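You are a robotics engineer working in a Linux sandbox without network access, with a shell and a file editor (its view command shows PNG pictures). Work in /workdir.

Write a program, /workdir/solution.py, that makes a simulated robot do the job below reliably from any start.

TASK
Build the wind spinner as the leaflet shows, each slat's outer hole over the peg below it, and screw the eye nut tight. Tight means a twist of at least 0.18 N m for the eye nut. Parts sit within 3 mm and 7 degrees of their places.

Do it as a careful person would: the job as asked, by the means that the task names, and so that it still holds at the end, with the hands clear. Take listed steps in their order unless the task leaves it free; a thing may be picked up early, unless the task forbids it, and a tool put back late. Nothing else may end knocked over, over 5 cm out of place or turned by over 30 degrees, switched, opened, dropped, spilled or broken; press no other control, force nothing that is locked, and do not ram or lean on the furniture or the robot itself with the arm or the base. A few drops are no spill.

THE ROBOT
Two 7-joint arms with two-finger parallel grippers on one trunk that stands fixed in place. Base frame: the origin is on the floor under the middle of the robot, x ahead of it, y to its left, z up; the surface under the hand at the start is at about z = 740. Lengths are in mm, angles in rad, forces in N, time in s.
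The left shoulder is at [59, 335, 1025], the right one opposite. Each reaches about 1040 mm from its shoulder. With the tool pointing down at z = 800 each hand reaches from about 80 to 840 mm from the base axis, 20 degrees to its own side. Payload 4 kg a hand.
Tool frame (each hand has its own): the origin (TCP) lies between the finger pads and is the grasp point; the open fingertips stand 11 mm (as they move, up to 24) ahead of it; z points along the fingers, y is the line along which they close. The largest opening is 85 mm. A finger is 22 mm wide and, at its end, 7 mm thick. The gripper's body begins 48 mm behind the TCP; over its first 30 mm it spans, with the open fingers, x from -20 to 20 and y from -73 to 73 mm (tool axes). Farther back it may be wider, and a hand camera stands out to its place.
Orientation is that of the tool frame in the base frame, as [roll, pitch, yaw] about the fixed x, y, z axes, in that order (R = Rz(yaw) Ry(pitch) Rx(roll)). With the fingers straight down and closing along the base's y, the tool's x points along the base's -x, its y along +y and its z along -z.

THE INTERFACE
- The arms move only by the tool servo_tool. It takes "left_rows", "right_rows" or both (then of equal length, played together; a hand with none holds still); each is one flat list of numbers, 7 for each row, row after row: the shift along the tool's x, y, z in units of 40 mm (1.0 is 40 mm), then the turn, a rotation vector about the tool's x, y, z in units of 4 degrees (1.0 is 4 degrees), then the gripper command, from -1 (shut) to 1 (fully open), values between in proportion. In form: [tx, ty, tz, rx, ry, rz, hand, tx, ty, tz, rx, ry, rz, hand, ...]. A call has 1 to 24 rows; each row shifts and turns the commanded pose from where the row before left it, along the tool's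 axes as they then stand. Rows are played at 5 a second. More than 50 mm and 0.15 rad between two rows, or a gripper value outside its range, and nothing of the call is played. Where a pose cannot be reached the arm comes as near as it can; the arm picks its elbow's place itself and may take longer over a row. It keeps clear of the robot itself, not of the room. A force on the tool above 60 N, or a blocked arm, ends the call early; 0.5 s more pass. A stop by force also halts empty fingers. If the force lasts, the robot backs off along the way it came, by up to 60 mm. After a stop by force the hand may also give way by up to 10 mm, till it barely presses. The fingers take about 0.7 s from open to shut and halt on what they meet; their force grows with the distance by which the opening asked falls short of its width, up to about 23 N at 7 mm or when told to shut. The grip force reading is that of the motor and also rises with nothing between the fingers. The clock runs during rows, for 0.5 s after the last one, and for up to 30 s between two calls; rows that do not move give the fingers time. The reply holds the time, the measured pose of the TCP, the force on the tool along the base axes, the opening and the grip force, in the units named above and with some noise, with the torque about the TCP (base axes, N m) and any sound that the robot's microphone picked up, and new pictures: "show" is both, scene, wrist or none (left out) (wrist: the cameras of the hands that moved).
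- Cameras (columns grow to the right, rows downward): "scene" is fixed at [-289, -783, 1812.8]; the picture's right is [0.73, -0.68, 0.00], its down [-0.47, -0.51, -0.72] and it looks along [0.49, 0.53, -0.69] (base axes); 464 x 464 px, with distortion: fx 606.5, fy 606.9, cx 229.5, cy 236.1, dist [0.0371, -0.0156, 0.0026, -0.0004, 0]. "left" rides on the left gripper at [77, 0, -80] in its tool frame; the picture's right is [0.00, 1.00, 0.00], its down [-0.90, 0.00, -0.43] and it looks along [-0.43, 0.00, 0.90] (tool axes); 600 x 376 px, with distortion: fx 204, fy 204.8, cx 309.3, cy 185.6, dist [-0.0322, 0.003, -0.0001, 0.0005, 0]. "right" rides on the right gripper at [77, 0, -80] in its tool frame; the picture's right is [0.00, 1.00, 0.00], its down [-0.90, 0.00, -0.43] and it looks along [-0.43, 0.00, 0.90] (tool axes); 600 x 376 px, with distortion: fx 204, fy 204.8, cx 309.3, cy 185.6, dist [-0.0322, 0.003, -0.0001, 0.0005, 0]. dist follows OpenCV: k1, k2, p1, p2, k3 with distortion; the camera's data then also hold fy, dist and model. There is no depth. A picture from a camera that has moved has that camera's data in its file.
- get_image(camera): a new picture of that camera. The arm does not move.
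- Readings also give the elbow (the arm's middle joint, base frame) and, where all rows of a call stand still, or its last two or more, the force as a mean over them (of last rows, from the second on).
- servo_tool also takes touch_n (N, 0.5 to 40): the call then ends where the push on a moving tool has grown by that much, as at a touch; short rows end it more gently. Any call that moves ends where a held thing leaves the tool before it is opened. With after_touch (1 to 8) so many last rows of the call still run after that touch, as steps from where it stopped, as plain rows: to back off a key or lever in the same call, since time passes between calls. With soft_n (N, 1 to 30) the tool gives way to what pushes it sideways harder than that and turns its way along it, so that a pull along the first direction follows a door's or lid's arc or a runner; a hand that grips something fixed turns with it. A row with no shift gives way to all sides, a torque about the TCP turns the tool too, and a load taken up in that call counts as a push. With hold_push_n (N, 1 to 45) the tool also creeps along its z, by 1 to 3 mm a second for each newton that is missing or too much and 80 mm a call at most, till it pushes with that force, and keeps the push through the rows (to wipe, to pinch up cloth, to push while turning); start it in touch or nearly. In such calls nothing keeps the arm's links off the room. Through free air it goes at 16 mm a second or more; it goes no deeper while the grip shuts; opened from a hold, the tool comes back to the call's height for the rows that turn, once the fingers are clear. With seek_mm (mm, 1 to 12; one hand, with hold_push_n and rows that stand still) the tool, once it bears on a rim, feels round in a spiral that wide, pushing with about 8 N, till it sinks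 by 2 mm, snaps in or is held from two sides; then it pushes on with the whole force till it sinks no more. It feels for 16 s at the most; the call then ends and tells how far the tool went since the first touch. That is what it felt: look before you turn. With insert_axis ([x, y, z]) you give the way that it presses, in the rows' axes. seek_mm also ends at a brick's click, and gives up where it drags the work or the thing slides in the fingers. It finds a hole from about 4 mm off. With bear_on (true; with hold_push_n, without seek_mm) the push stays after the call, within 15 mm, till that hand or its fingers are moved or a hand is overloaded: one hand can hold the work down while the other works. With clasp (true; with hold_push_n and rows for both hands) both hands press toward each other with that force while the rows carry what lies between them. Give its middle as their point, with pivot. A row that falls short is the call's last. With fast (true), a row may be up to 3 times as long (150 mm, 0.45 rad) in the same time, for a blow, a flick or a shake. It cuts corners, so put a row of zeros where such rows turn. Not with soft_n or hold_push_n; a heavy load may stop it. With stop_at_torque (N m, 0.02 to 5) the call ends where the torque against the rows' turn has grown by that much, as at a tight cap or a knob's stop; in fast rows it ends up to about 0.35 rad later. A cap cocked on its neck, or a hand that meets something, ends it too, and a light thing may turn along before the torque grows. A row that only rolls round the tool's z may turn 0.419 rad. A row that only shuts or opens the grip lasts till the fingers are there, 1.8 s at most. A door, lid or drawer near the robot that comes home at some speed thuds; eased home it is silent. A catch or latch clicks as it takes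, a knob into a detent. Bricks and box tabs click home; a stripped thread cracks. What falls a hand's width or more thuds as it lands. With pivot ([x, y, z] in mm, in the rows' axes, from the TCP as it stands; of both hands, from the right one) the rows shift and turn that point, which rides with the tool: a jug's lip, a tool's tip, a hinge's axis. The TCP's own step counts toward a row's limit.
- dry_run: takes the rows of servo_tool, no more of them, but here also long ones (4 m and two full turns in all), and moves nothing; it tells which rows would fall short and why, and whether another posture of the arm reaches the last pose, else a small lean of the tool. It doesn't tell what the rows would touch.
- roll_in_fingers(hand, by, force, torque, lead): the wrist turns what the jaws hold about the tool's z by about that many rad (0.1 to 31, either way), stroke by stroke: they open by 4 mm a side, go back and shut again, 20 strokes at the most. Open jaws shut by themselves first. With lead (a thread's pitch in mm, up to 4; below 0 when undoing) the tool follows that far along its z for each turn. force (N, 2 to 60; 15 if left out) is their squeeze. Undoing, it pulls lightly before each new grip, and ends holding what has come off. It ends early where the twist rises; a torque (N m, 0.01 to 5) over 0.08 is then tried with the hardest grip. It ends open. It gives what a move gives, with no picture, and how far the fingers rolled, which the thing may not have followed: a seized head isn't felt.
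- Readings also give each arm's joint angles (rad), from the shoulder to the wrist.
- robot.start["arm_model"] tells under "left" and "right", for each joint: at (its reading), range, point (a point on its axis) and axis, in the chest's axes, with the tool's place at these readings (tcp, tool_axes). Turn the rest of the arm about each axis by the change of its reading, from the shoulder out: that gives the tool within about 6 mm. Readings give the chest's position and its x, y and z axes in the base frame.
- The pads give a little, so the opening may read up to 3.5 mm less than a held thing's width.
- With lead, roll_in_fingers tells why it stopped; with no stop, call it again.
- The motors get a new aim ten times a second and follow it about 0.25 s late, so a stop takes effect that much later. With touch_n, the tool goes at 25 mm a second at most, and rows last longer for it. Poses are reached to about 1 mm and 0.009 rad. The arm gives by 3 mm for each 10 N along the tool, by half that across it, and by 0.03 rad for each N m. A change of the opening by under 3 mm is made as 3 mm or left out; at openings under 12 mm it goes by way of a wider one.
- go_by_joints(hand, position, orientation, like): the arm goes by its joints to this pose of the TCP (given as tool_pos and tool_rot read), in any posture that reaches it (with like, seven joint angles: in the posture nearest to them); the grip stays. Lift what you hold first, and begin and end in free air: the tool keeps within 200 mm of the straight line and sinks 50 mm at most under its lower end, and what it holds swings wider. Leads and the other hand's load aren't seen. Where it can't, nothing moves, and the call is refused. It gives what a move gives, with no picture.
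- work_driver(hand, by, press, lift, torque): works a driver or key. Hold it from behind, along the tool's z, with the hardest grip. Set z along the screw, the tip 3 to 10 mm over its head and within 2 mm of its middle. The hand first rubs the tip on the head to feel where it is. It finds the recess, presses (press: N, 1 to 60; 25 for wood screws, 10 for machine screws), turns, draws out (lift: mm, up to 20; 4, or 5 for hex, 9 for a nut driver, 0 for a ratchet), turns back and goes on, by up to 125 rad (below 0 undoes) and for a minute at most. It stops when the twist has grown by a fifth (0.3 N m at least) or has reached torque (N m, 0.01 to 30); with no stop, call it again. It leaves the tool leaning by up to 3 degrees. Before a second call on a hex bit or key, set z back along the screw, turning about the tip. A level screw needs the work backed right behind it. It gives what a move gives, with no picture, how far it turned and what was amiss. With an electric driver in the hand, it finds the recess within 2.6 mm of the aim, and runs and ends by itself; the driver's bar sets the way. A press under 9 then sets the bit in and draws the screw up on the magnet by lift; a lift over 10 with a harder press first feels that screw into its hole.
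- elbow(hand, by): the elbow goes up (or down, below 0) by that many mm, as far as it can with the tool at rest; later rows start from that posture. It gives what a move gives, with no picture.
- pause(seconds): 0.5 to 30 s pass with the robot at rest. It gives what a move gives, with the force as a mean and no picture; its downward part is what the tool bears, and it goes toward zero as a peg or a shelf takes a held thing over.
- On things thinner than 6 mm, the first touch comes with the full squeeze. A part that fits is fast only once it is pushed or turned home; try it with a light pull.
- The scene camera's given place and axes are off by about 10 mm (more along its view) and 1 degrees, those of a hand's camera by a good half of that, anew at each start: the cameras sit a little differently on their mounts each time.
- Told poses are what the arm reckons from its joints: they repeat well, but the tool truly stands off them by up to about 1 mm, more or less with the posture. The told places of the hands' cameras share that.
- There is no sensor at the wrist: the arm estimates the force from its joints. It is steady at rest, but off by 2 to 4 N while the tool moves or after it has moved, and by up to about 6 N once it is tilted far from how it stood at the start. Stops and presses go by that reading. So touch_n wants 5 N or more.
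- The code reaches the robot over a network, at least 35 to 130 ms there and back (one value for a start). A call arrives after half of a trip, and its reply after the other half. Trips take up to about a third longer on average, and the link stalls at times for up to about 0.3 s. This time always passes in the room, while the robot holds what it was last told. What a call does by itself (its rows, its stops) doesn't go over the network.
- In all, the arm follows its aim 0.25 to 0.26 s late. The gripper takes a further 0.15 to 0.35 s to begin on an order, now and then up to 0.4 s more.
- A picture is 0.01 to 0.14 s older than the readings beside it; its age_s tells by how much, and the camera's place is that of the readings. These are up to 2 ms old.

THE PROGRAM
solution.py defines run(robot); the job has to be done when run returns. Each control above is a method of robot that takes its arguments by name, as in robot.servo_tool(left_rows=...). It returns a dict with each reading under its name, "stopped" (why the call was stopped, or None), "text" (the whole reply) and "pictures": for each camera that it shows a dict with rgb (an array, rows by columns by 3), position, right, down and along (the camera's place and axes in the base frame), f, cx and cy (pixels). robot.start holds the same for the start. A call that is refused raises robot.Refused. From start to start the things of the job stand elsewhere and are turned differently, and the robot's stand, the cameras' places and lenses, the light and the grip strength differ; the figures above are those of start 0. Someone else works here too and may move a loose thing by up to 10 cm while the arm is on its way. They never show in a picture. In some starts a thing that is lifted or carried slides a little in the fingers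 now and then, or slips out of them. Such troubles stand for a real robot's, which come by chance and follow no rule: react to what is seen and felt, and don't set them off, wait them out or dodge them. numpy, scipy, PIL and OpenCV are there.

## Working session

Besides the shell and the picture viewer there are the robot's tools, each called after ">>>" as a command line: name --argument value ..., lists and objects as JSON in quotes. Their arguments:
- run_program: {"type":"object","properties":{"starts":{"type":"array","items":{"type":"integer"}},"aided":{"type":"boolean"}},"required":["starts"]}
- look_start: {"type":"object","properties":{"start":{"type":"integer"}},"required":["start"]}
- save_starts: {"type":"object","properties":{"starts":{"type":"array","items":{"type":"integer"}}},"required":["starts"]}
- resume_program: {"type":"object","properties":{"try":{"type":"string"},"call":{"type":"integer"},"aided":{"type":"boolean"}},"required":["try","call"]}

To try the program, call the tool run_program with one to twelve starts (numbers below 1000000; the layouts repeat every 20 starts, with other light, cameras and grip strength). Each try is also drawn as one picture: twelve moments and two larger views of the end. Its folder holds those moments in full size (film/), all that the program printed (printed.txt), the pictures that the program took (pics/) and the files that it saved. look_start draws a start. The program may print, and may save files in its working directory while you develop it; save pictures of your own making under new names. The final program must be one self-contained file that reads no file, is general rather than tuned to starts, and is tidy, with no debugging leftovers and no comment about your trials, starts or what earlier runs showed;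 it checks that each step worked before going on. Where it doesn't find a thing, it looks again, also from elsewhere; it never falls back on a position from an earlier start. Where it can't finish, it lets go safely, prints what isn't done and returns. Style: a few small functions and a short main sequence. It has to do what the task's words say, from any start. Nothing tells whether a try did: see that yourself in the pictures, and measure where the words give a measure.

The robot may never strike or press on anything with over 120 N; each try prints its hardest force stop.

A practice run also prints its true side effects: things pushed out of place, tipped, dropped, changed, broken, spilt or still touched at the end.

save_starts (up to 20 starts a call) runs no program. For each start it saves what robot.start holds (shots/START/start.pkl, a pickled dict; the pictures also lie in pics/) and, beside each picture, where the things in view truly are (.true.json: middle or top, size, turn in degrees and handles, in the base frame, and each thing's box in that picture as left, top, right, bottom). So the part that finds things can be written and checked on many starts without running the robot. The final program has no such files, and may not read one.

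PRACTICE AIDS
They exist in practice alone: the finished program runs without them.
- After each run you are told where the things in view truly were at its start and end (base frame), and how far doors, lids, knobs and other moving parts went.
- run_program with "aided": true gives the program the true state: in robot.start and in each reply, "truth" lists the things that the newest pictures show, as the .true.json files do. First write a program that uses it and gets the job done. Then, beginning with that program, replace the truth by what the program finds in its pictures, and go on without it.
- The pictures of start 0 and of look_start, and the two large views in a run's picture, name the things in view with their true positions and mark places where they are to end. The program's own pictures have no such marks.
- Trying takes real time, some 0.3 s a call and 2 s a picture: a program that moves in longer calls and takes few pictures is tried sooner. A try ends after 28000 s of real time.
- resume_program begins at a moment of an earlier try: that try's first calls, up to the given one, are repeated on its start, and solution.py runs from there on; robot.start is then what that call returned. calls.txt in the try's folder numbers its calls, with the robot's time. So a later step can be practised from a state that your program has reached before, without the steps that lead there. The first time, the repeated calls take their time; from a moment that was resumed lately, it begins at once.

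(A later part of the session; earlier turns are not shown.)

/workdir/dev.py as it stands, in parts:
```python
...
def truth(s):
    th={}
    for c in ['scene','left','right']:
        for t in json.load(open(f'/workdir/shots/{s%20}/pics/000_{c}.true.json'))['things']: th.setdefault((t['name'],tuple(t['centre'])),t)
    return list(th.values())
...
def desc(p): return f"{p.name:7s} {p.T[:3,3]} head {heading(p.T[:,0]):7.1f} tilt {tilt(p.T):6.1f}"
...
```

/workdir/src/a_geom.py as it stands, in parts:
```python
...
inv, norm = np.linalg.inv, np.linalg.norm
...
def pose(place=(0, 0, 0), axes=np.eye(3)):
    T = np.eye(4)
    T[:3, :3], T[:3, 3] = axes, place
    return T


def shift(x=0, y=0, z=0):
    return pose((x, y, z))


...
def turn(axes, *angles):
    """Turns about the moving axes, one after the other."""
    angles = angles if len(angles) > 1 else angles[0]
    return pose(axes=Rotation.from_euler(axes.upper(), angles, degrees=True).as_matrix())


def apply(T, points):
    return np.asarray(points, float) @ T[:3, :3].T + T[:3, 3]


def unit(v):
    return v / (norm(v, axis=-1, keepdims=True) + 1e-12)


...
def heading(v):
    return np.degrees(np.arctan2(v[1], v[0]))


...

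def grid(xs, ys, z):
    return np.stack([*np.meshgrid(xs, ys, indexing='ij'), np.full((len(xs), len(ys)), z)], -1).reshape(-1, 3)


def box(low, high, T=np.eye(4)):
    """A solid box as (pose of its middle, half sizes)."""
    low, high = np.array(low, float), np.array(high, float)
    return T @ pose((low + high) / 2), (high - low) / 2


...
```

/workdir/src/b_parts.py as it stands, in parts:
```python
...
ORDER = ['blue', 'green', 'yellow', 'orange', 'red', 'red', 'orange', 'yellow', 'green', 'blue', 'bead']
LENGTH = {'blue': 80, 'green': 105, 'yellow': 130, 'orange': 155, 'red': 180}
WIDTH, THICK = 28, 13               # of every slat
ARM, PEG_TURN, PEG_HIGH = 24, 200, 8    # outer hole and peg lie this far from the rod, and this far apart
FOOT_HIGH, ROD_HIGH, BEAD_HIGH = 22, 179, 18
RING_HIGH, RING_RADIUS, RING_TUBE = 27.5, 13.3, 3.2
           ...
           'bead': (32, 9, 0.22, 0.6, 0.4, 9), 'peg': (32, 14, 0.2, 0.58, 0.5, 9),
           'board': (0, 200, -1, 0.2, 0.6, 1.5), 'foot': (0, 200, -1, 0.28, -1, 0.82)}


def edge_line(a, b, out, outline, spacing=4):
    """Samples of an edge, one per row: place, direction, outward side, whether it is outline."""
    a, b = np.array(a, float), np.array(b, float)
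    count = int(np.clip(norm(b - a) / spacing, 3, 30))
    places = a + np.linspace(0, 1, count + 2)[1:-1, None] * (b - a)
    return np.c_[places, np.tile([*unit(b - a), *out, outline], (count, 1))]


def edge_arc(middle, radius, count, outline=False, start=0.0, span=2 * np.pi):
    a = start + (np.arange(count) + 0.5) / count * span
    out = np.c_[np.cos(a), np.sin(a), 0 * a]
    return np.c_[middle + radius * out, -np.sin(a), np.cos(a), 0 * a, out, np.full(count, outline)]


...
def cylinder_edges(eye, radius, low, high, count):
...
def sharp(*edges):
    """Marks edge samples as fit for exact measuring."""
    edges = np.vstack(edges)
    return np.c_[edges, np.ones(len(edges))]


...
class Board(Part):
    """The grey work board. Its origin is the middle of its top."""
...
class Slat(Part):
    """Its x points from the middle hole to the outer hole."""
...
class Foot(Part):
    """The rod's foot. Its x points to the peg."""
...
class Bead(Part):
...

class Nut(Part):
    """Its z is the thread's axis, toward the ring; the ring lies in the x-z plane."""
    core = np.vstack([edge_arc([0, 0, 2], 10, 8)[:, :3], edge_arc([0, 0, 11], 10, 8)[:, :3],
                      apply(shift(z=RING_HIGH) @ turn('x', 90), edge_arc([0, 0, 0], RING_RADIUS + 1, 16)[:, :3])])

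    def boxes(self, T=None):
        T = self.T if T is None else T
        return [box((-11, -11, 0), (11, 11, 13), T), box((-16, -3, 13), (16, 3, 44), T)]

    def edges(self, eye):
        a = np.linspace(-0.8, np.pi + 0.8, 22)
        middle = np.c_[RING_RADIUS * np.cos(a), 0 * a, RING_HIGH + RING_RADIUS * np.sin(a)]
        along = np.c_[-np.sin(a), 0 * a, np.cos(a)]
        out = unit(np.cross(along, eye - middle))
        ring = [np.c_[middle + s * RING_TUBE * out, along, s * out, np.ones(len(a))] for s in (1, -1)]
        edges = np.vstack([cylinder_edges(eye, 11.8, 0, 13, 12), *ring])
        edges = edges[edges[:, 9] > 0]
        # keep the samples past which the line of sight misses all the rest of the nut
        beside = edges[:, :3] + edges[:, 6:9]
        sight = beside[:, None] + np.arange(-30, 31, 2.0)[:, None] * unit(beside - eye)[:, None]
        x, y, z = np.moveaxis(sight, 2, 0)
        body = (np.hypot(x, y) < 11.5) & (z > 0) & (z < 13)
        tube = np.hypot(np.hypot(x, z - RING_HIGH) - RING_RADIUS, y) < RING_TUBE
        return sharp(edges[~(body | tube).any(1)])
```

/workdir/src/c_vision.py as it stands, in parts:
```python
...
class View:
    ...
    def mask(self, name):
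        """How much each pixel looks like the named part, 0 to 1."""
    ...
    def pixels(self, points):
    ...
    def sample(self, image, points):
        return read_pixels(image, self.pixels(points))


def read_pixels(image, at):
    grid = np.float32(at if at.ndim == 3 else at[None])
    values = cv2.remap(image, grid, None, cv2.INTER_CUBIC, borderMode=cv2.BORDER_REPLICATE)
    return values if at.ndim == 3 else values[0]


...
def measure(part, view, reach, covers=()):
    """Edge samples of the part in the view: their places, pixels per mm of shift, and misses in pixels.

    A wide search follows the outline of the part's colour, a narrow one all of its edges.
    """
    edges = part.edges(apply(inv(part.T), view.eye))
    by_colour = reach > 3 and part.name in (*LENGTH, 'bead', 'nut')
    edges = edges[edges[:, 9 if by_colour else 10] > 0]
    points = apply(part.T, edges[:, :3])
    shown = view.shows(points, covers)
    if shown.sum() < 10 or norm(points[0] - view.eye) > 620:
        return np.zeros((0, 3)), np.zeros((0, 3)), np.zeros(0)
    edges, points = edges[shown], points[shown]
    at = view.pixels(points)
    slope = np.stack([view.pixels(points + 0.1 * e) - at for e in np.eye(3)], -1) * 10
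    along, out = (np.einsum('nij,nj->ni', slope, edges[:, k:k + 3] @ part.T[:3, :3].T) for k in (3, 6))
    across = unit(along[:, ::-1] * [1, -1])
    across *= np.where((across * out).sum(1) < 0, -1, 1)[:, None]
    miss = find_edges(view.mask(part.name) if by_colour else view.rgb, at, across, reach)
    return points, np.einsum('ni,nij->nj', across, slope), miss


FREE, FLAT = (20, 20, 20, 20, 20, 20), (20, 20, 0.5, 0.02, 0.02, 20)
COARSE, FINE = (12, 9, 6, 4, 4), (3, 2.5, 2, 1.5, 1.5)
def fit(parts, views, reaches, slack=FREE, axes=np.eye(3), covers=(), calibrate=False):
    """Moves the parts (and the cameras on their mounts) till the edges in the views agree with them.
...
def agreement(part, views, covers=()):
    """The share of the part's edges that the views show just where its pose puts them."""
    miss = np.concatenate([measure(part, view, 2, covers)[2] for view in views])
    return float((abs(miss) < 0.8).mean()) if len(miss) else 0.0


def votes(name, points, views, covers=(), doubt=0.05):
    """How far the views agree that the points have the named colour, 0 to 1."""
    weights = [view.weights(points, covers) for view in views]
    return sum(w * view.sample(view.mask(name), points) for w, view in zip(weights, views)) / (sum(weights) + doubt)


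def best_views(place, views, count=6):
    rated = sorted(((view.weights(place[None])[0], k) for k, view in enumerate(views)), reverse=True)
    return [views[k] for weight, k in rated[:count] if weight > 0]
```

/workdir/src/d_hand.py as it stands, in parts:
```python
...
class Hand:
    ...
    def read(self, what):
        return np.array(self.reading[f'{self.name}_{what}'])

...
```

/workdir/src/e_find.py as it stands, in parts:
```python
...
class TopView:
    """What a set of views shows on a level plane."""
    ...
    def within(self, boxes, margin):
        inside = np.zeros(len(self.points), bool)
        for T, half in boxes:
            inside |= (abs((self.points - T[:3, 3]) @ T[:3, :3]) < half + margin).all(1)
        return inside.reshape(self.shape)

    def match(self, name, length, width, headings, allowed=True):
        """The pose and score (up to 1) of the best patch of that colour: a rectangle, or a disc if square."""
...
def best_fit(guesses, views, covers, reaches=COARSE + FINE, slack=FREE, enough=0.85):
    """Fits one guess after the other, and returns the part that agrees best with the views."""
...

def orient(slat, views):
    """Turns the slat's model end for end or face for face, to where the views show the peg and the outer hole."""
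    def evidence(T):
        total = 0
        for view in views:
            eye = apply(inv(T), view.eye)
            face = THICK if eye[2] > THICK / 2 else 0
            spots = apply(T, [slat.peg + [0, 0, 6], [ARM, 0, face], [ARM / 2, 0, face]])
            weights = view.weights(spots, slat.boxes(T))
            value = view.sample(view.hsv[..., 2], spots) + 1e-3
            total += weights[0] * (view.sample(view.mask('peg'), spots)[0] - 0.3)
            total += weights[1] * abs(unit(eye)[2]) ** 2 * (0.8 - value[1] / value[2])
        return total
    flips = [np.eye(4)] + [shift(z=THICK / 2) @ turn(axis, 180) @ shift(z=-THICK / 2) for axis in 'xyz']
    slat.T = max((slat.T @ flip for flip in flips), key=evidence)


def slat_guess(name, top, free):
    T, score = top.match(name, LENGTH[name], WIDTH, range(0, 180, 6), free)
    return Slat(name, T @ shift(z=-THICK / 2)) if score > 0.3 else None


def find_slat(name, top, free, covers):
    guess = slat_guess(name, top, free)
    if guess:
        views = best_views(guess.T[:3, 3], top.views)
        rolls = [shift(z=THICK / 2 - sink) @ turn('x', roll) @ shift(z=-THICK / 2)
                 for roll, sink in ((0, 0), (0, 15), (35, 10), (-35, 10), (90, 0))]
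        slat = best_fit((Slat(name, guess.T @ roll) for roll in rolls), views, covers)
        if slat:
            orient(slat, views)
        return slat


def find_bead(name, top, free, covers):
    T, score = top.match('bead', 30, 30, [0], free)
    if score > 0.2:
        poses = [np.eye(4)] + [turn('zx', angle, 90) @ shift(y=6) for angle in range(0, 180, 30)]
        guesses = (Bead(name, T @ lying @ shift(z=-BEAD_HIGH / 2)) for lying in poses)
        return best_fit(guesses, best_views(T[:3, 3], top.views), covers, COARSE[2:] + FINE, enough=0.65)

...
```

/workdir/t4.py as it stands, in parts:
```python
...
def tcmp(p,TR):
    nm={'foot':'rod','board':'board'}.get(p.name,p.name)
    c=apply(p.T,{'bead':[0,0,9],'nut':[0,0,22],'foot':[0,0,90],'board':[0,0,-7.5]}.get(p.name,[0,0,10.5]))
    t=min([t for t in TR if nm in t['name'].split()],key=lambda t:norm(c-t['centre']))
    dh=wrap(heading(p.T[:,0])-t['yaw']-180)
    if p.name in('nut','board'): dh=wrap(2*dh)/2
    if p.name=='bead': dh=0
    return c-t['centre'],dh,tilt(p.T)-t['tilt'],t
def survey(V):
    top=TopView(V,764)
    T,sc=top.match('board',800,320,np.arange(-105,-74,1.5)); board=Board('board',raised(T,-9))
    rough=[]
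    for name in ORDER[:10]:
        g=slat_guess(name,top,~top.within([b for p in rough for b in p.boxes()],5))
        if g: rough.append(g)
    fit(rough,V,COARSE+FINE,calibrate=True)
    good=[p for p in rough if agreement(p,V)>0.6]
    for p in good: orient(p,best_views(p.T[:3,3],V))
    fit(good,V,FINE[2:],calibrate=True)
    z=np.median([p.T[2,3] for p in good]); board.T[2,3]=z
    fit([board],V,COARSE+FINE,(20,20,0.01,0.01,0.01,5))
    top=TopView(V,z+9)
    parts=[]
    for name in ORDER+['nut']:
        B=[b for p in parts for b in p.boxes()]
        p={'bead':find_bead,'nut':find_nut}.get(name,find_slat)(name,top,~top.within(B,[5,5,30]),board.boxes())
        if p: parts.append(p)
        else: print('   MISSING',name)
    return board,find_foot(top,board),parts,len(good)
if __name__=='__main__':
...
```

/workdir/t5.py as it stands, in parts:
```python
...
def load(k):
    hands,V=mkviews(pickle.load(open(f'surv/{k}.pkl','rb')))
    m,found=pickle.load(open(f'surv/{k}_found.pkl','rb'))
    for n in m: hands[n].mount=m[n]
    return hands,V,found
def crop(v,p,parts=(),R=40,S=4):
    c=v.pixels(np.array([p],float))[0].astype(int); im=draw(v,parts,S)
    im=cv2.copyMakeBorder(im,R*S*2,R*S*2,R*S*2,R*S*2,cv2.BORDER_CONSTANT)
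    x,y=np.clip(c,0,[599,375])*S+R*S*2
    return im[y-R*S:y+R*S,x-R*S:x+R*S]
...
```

View /workdir/my/z.png

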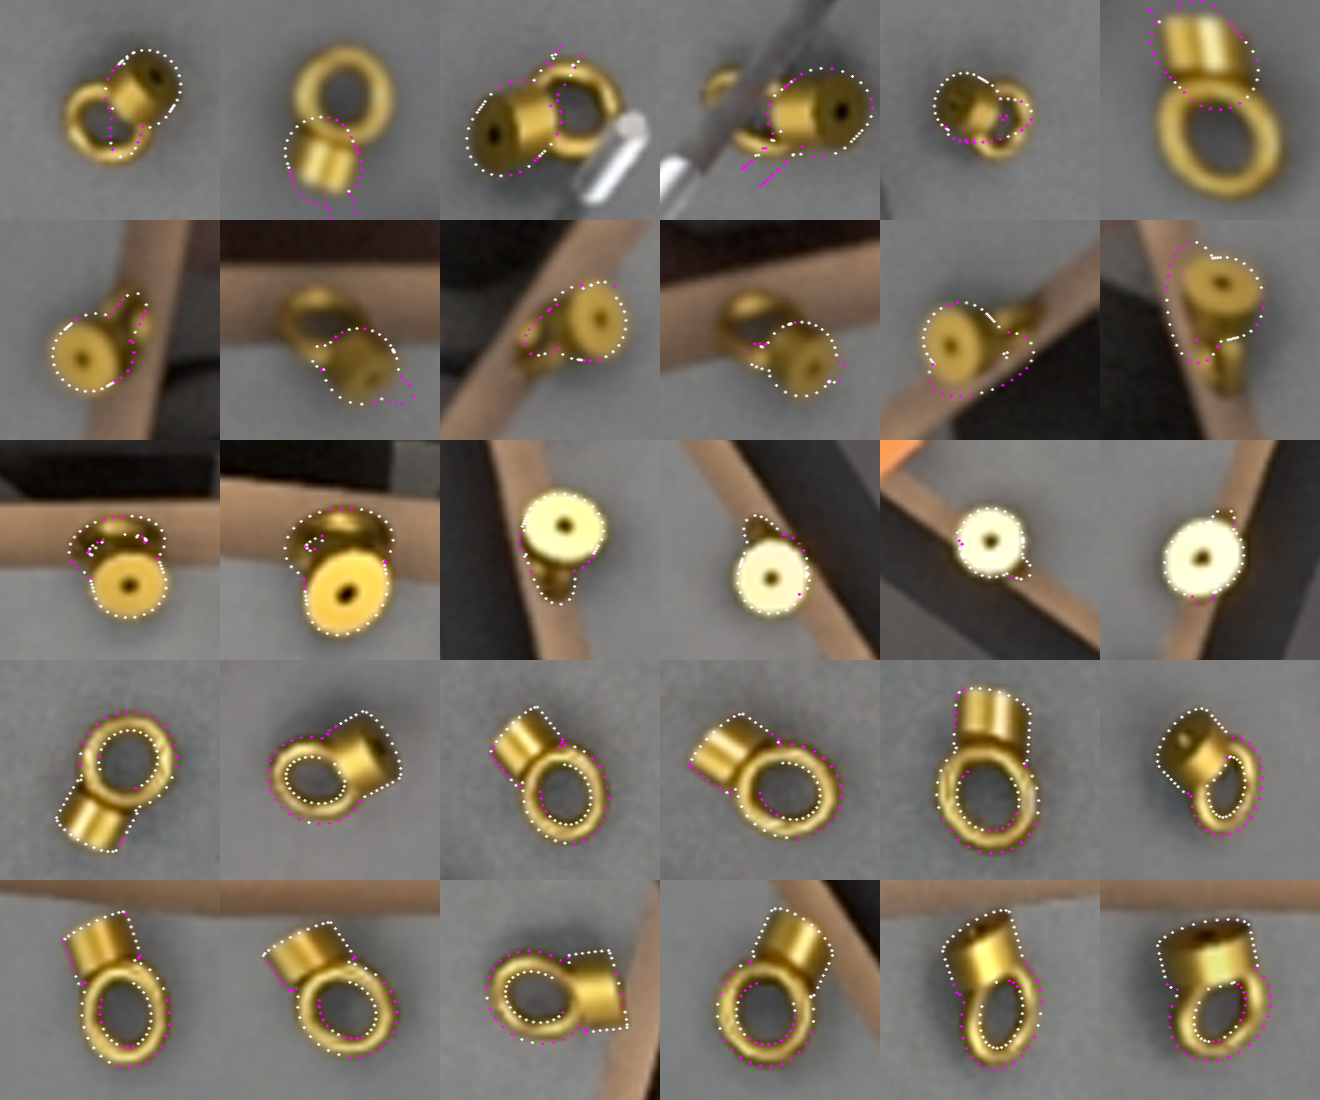

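```bash
cd /workdir && python - <<'E'
import re
p='src/b_parts.py'; s=open(p).read()
s=s.replace("'foot': (0, 200, -1, 0.28, -1, 0.82)","'foot': (0, 200, -1, 0.28, -1, 0.72)")
a=s.index("class Nut(Part):")
s=s[:a]+'''class Nut(Part):
    """Its z is the thread's axis, toward the ring; the ring lies in the x-z plane."""

    def boxes(self, T=None):
        T = self.T if T is None else T
        return [box((-11, -11, 0), (11, 11, 13), T), box((-16, -3, 13), (16, 3, 44), T)]

    @staticmethod
    def contains(points):
        x, y, z = np.moveaxis(points, -1, 0)
        body = (np.hypot(x, y) < 11.5) & (z > 0) & (z < 13)
        return body | (np.hypot(np.hypot(x, z - RING_HIGH) - RING_RADIUS, y) < RING_TUBE)

    def edges(self, eye):
        a = np.linspace(-0.8, np.pi + 0.8, 22)
        middle = np.c_[RING_RADIUS * np.cos(a), 0 * a, RING_HIGH + RING_RADIUS * np.sin(a)]
        along = np.c_[-np.sin(a), 0 * a, np.cos(a)]
        out = unit(np.cross(along, eye - middle))
        ring = [np.c_[middle + s * RING_TUBE * out, along, s * out, np.ones(len(a))] for s in (1, -1)]
        edges = np.vstack([cylinder_edges(eye, 11.8, 0, 13, 12), *ring])
        edges = edges[edges[:, 9] > 0]
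        beside = edges[:, :3] + edges[:, 6:9]
        sight = beside[:, None] + np.arange(-30, 31, 2.0)[:, None] * unit(beside - eye)[:, None]
        return sharp(edges[~self.contains(sight).any(1)])
'''
open(p,'w').write(s)
p='src/a_geom.py'; s=open(p).read()
s=s.replace('''def grid(xs, ys, z):
    return np.stack([*np.meshgrid(xs, ys, indexing='ij'), np.full((len(xs), len(ys)), z)], -1).reshape(-1, 3)''','''def grid(xs, ys, zs):
    return np.stack(np.meshgrid(xs, ys, zs, indexing='ij'), -1).reshape(-1, 3)''')
open(p,'w').write(s)
p='src/c_vision.py'; s=open(p).read()
s=s.replace("    by_colour = reach > 3 and part.name in (*LENGTH, 'bead', 'nut')","    by_colour = part.name == 'nut' or reach > 3 and part.name in ORDER")
open(p,'w').write(s)
p='src/e_find.py'; s=open(p).read()
a=s.index("def orient("); 
s=s[:a]+'''def orient(slat, views):
    """Turns the slat's model end for end or face for face, to where the views show the peg and the outer hole."""
    def evidence(T):
        total = 0
        for view in views:
            eye = apply(inv(T), view.eye)
            face = THICK if eye[2] > THICK / 2 else 0
            spots = apply(T, [slat.peg + [0, 0, 6], [ARM, 0, face], [ARM / 2, 0, face]])
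            weights = view.weights(spots, slat.boxes(T))
            peg, hole, paint = view.sample(view.rgb, spots).clip(0.01)
            bare = PINE / PINE.sum() - paint / paint.sum()
            total += weights[0] * (np.clip((peg / peg.sum() - paint / paint.sum()) @ bare / (bare @ bare), 0, 1)
                                   * np.clip(peg[0] - 0.6, 0, 1) - 0.3)
            total += weights[1] * abs(unit(eye)[2]) ** 2 * (0.8 - hole.max() / paint.max())
        return total
    flips = [np.eye(4)] + [shift(z=THICK / 2) @ turn(axis, 180) @ shift(z=-THICK / 2) for axis in 'xyz']
    slat.ev = [evidence(slat.T @ flip) for flip in flips]
    slat.T = max((slat.T @ flip for flip in flips), key=evidence)


def slat_guess(name, top, free):
    T, score = top.match(name, LENGTH[name], WIDTH, range(0, 180, 6), free)
    return Slat(name, T @ shift(z=-THICK / 2)) if score > 0.3 else None


def find_slat(name, top, free, covers):
    guess = slat_guess(name, top, free)
    if guess:
        views = best_views(guess.T[:3, 3], top.views)
        rolls = [shift(z=THICK / 2 - sink) @ turn('x', roll) @ shift(z=-THICK / 2)
                 for roll, sink in ((0, 0), (0, 15), (35, 10), (-35, 10), (90, 0))]
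        slat = best_fit((Slat(name, guess.T @ roll) for roll in rolls), views, covers)
        if slat:
            orient(slat, views)
        return slat


def find_bead(name, top, free, covers):
    T, score = top.match('bead', 30, 30, [0], free)
    if score > 0.2:
        poses = [np.eye(4)] + [turn('zx', angle, 90) @ shift(y=6) for angle in range(0, 180, 30)]
        guesses = (Bead(name, T @ lying @ shift(z=-BEAD_HIGH / 2)) for lying in poses)
        return best_fit(guesses, best_views(T[:3, 3], top.views), covers, COARSE[2:] + FINE, enough=0.65)


def find_nut(name, top, free, covers):
    """Tries the nut's shape in all the ways it can lie against the votes in the space around it."""
    T, score = top.match('nut', 28, 28, [0], free)
    if score < 0.15:
        return None
    views, steps = best_views(T[:3, 3], top.views), np.arange(-45, 46, 3)
    space = grid(steps, steps, steps)
    filled = votes('nut', T[:3, 3] + space, views, covers).reshape([len(steps)] * 3)
    solid, shifts = space[Nut.contains(space / 2)] / 2, space[(abs(space) <= 15).all(1)]
    guesses = []
    for angle, lean in itertools.product(range(0, 360, 20), (0, 107, 132)):
        lying = turn('zx', angle, lean) @ shift(z=-18)
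        cells = np.round((apply(lying, solid[::23])[None] + shifts[:, None] + 45) / 3).astype(int).clip(0, 30)
        scores = filled[tuple(np.moveaxis(cells, 2, 0))].mean(1)
        guesses.append(Nut(name, pose(T[:3, 3] + shifts[scores.argmax()]) @ lying))

    def overlap(nut):
        total = 0
        for view in views:
            at = np.unique(view.pixels(apply(nut.T, solid)).round() @ [1, 1j])
            seen = read_pixels(view.mask('nut'), np.c_[at.real, at.imag])
            total += (seen - 0.35).sum() * norm(view.eye - T[:3, 3])
        return total
    guesses = sorted(guesses, key=overlap)[-5:]
    for nut in guesses:
        fit([nut], views, COARSE[2:] + FINE, covers=covers)
    return best_fit([max(guesses, key=overlap)], views, covers, ())


def find_foot(views, board):
    top = TopView(views, board.T[2, 3] + 19)
    T, score = top.match('foot', 80, 80, [0], top.within(board.boxes(), [0, 0, 50]))
    if score > 0.15:
        T[2, 3] = board.T[2, 3]
        views = best_views(T[:3, 3], views)
        foot = best_fit([Foot('foot', T)], views, (), COARSE[2:] + FINE, FLAT)
        if foot:
            around = edge_arc([0, 0, FOOT_HIGH + PEG_HIGH - 2], ARM, 120)[:, :3]
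            seen = np.maximum(votes('peg', apply(foot.T, around), views) - 0.2, 0)
            foot.T = foot.T @ turn('z', heading(seen @ around))
            fit([foot], views, FINE, FLAT)
            return foot if seen.any() else None
'''
open(p,'w').write(s)
p='src/b_parts.py'; s=open(p).read()
s=s.replace("\n\ndef edge_line","PINE = np.array([1.9, 1.6, 1.15])   # the pegs' red, green and blue\n\n\ndef edge_line",1)
open(p,'w').write(s)
s=open('t4.py').read().replace("find_foot(top,board)","find_foot(V,board)")
open('t4.py','w').write(s)
E
cat > t8.py <<'E'
from t5 import *
from t4 import tcmp
for k in map(int,sys.argv[1:]):
    hands,V,found=load(k); board=Board('board',found[0][1]); TR=truth(k); t0=time.time()
    top=TopView(V,board.T[2,3]+9)
    S=[Slat(n,T) for n,T in found if n in LENGTH]
    nut=find_nut('nut',top,~top.within([b for p in S for b in p.boxes()],[5,5,30]),board.boxes()); foot=find_foot(V,board)
    out=f'{k} t{time.time()-t0:.1f} '
    for p in (nut,foot):
        if p is None: out+=' NONE'; continue
        d,dh,dt,tt=tcmp(p,TR); out+=f' {p.name} {d} {dh:.1f} {dt:.1f} ag {agreement(p,best_views(p.T[:3,3],V),board.boxes()):.2f}'
    m=[]
    for p in S:
        orient(p,best_views(p.T[:3,3],V)); d,dh,dt,tt=tcmp(p,TR); e=sorted(p.ev); m.append((round(e[-1]-e[-2],1),p.name))
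        if abs(dh)>10 or abs(dt)>20: out+=f'\n    WRONG {p.name} {dh:.0f} {dt:.0f} {np.array(p.ev)}'
    print(out,sorted(m)[:2])
E
(OMP_NUM_THREADS=1 python t8.py 0 1 2 3 4 5 6 7 8 9 > my/o1.txt 2>&1 & OMP_NUM_THREADS=1 python t8.py 10 11 12 13 14 15 16 17 18 19 > my/o2.txt 2>&1; wait; cat my/o1.txt my/o2.txt | sed 's/np.float64//g')
```

```text
0 t4.0  nut [ 1.44 -0.37  0.32] -1.2 6.1 ag 0.65 foot [1.1  0.69 0.13] -0.4 0.0 ag 0.95 [((0.4), 'orange'), ((1.4), 'green')]
1 t2.8  nut [-0.91 -0.57 -1.  ] -0.8 4.7 ag 0.70 foot [-0.75 -0.56 -0.82] 0.3 0.0 ag 0.93 [((0.9), 'blue'), ((0.9), 'yellow')]
2 t2.9  nut [-1.29  1.96 -1.19] 3.3 3.9 ag 0.68 foot [-0.73  1.33 -1.24] 0.0 0.0 ag 0.92 [((0.5), 'red'), ((0.6), 'blue')]
3 t2.8  nut [-0.19  2.52 -0.74] -2.3 0.7 ag 0.72 foot [-0.64  1.13 -0.71] 0.3 0.0 ag 0.84 [((0.4), 'blue'), ((0.6), 'red')]
4 t3.5  nut [-0.94 -1.61 -0.06] 1.5 9.8 ag 0.57 foot [-0.45 -0.78 -0.92] -0.2 0.0 ag 0.94 [((0.3), 'yellow'), ((0.8), 'red')]
5 t3.0  nut [-0.41  1.28 -1.22] -7.9 5.6 ag 0.59 foot [-0.11  0.66 -1.19] -0.4 0.0 ag 0.91 [((0.9), 'yellow'), ((1.1), 'yellow')]
6 t3.7  nut [ 0.43  0.11 -0.85] 0.6 5.8 ag 0.69 foot [-0.24  0.08 -0.2 ] -0.2 0.0 ag 0.90 [((0.8), 'yellow'), ((0.9), 'orange')]
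7 t3.4  nut [-1.8  1.6 -3.2] -1.8 -3.6 ag 0.65 foot [-0.38 -0.03 -0.85] -1.3 0.0 ag 0.89 [((1.3), 'green'), ((1.3), 'yellow')]
8 t3.3  nut [ 1.98  0.6  -1.15] 1.4 -0.5 ag 0.54 foot [0.44 0.26 0.18] 1.0 0.0 ag 0.82 [((0.3), 'yellow'), ((0.4), 'blue')]
9 t2.8  nut [-0.75  0.63 -3.44] -2.9 4.1 ag 0.68 foot [-0.53  0.02 -0.95] 0.3 0.0 ag 0.84 [((0.3), 'yellow'), ((0.8), 'orange')]
10 t3.1  nut [-0.38  1.68 -2.63] 4.0 3.5 ag 0.64 foot [-0.6   0.59 -0.69] 0.5 0.0 ag 0.93 [((0.5), 'blue'), ((0.5), 'red')]
11 t3.1  nut [-0.49 -0.63 -2.13] -2.7 6.2 ag 0.78 foot [ 0.12  0.68 -0.26] 1.0 0.0 ag 0.88 [((1.4), 'orange'), ((1.5), 'blue')]
12 t2.8  nut [-1.03  0.2  -1.42] 2.5 3.6 ag 0.71 NONE [((0.1), 'orange'), ((0.4), 'blue')]
13 t3.7  nut [-0.58  0.14 -0.88] -0.9 1.4 ag 0.65 foot [ 0.06  1.   -0.23] -0.7 0.0 ag 0.94 [((1.1), 'green'), ((1.2), 'orange')]
14 t3.5  nut [ 0.76 -0.07 -0.94] -0.3 1.6 ag 0.55 foot [ 0.44  0.92 -0.26] -0.5 0.0 ag 0.97 [((0.6), 'yellow'), ((0.9), 'blue')]
15 t3.1  nut [-1.5   0.21 -1.51] 1.8 4.9 ag 0.65 foot [-1.07 -0.01 -1.1 ] -0.9 0.0 ag 0.95 [((1.2), 'yellow'), ((1.3), 'orange')]
16 t2.9  nut [-0.09  0.85 -1.07] -0.5 -1.4 ag 0.61 foot [-0.69 -0.21 -0.16] -0.5 0.0 ag 0.88 [((0.0), 'yellow'), ((0.5), 'blue')]
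17 t2.9  nut [-2.36  0.4  -2.09] 2.6 -7.4 ag 0.70 foot [-1.35  0.66 -1.1 ] -0.1 0.0 ag 0.96 [((0.5), 'yellow'), ((1.4), 'orange')]
18 t3.4  nut [-1.27  1.06 -4.13] 0.5 8.0 ag 0.72 foot [-0.02  1.22 -0.75] 0.3 0.0 ag 0.89 [((0.7), 'orange'), ((1.0), 'yellow')]
19 t2.7  nut [0.31 0.21 0.25] 1.2 6.5 ag 0.61 foot [ 0.42  0.11 -0.66] -0.4 0.0 ag 0.86 [((0.4), 'green'), ((0.4), 'yellow')]
```

```bash
cd /workdir && sed -i "s/by_colour = part.name == 'nut' or reach > 3 and part.name in ORDER/by_colour = reach > 3 and part.name in (*ORDER, 'nut')/" src/c_vision.py && python - <<'E'
from t5 import *
k=12
hands,V,found=load(k); board=Board('board',found[0][1]); top=TopView(V,board.T[2,3]+19)
T,sc=top.match('foot',80,80,[0],top.within(board.boxes(),[0,0,50]))
t=[t for t in truth(k) if 'rod' in t['name']][0]
print(k,T[:3,3],sc,t['centre'],t['yaw'],t['tilt'])
T[2,3]=board.T[2,3]; views=best_views(T[:3,3],V); f=Foot('foot',T); fit([f],views,COARSE[2:]+FINE,FLAT); print(desc(f),agreement(f,views))
around = edge_arc([0, 0, FOOT_HIGH + PEG_HIGH - 2], ARM, 120)[:, :3]
print(votes('peg', apply(f.T, around), views).round(2))
cv2.imwrite('my/z.png',np.hstack([crop(v,[*t['centre'][:2],770],[f],35,3) for v in views]))
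E
```

```text
12 [468.   172.   773.34] 0.5111226607832836 [485.0, 169.0, 845.0] 145.0 0
foot    [481.54 170.17 754.25] head   -26.6 tilt    0.0 0.4479166666666667
[ 0.72  0.19 -0.03 -0.    0.    0.    0.    0.    0.    0.    0.   -0.   -0.    0.    0.    0.    0.    0.    0.    0.    0.    0.    0.    0.    0.    0.    0.    0.    0.    0.    0.    0.    0.
  0.    0.    0.    0.    0.    0.    0.    0.    0.    0.    0.    0.    0.    0.    0.    0.    0.    0.    0.   -0.    0.   -0.    0.    0.    0.    0.    0.    0.    0.    0.    0.    0.    0.
  0.    0.    0.    0.    0.    0.    0.    0.    0.    0.    0.    0.    0.    0.    0.    0.    0.    0.    0.    0.    0.    0.    0.    0.    0.    0.    0.    0.    0.   -0.    0.    0.01  0.01
  0.   -0.    0.    0.    0.    0.   -0.    0.02  0.07  0.06  0.01 -0.   -0.   -0.    0.01  0.14  0.51  0.92  0.98  0.99  0.95]
```

```bash
cd /workdir && python - <<'E'
from t5 import *
rows=[]
for k in (12,5,8,3):
    hands,V,found=load(k); board=Board('board',found[0][1]); top=TopView(V,board.T[2,3]+19)
    t=[t for t in truth(k) if 'rod' in t['name']][0]
    rgb=sum(w[...,None]*read_pixels(v.rgb,at) for w,v,at in zip(top.weights,V,top.pixels))
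    seen=sum(w*read_pixels(v.mask('foot'),at) for w,v,at in zip(top.weights,V,top.pixels))
    i,j=int((t['centre'][0]-152)/4),int((t['centre'][1]+640)/4)
    c=lambda a:a[i-25:i+26,j-25:j+26]
    al=top.within(board.boxes(),[0,0,50])
    im=np.hstack([c((np.clip(rgb/1.5,0,1)*255)[...,::-1]),c(np.repeat(seen.clip(0,1)[...,None]*255,3,2)),c(np.repeat(al[...,None]*255,3,2))]).astype(np.uint8)
    rows.append(cv2.resize(im,None,fx=4,fy=4,interpolation=cv2.INTER_CUBIC))
cv2.imwrite('my/z.png',np.vstack(rows))
E
```

```text
(no output)
```

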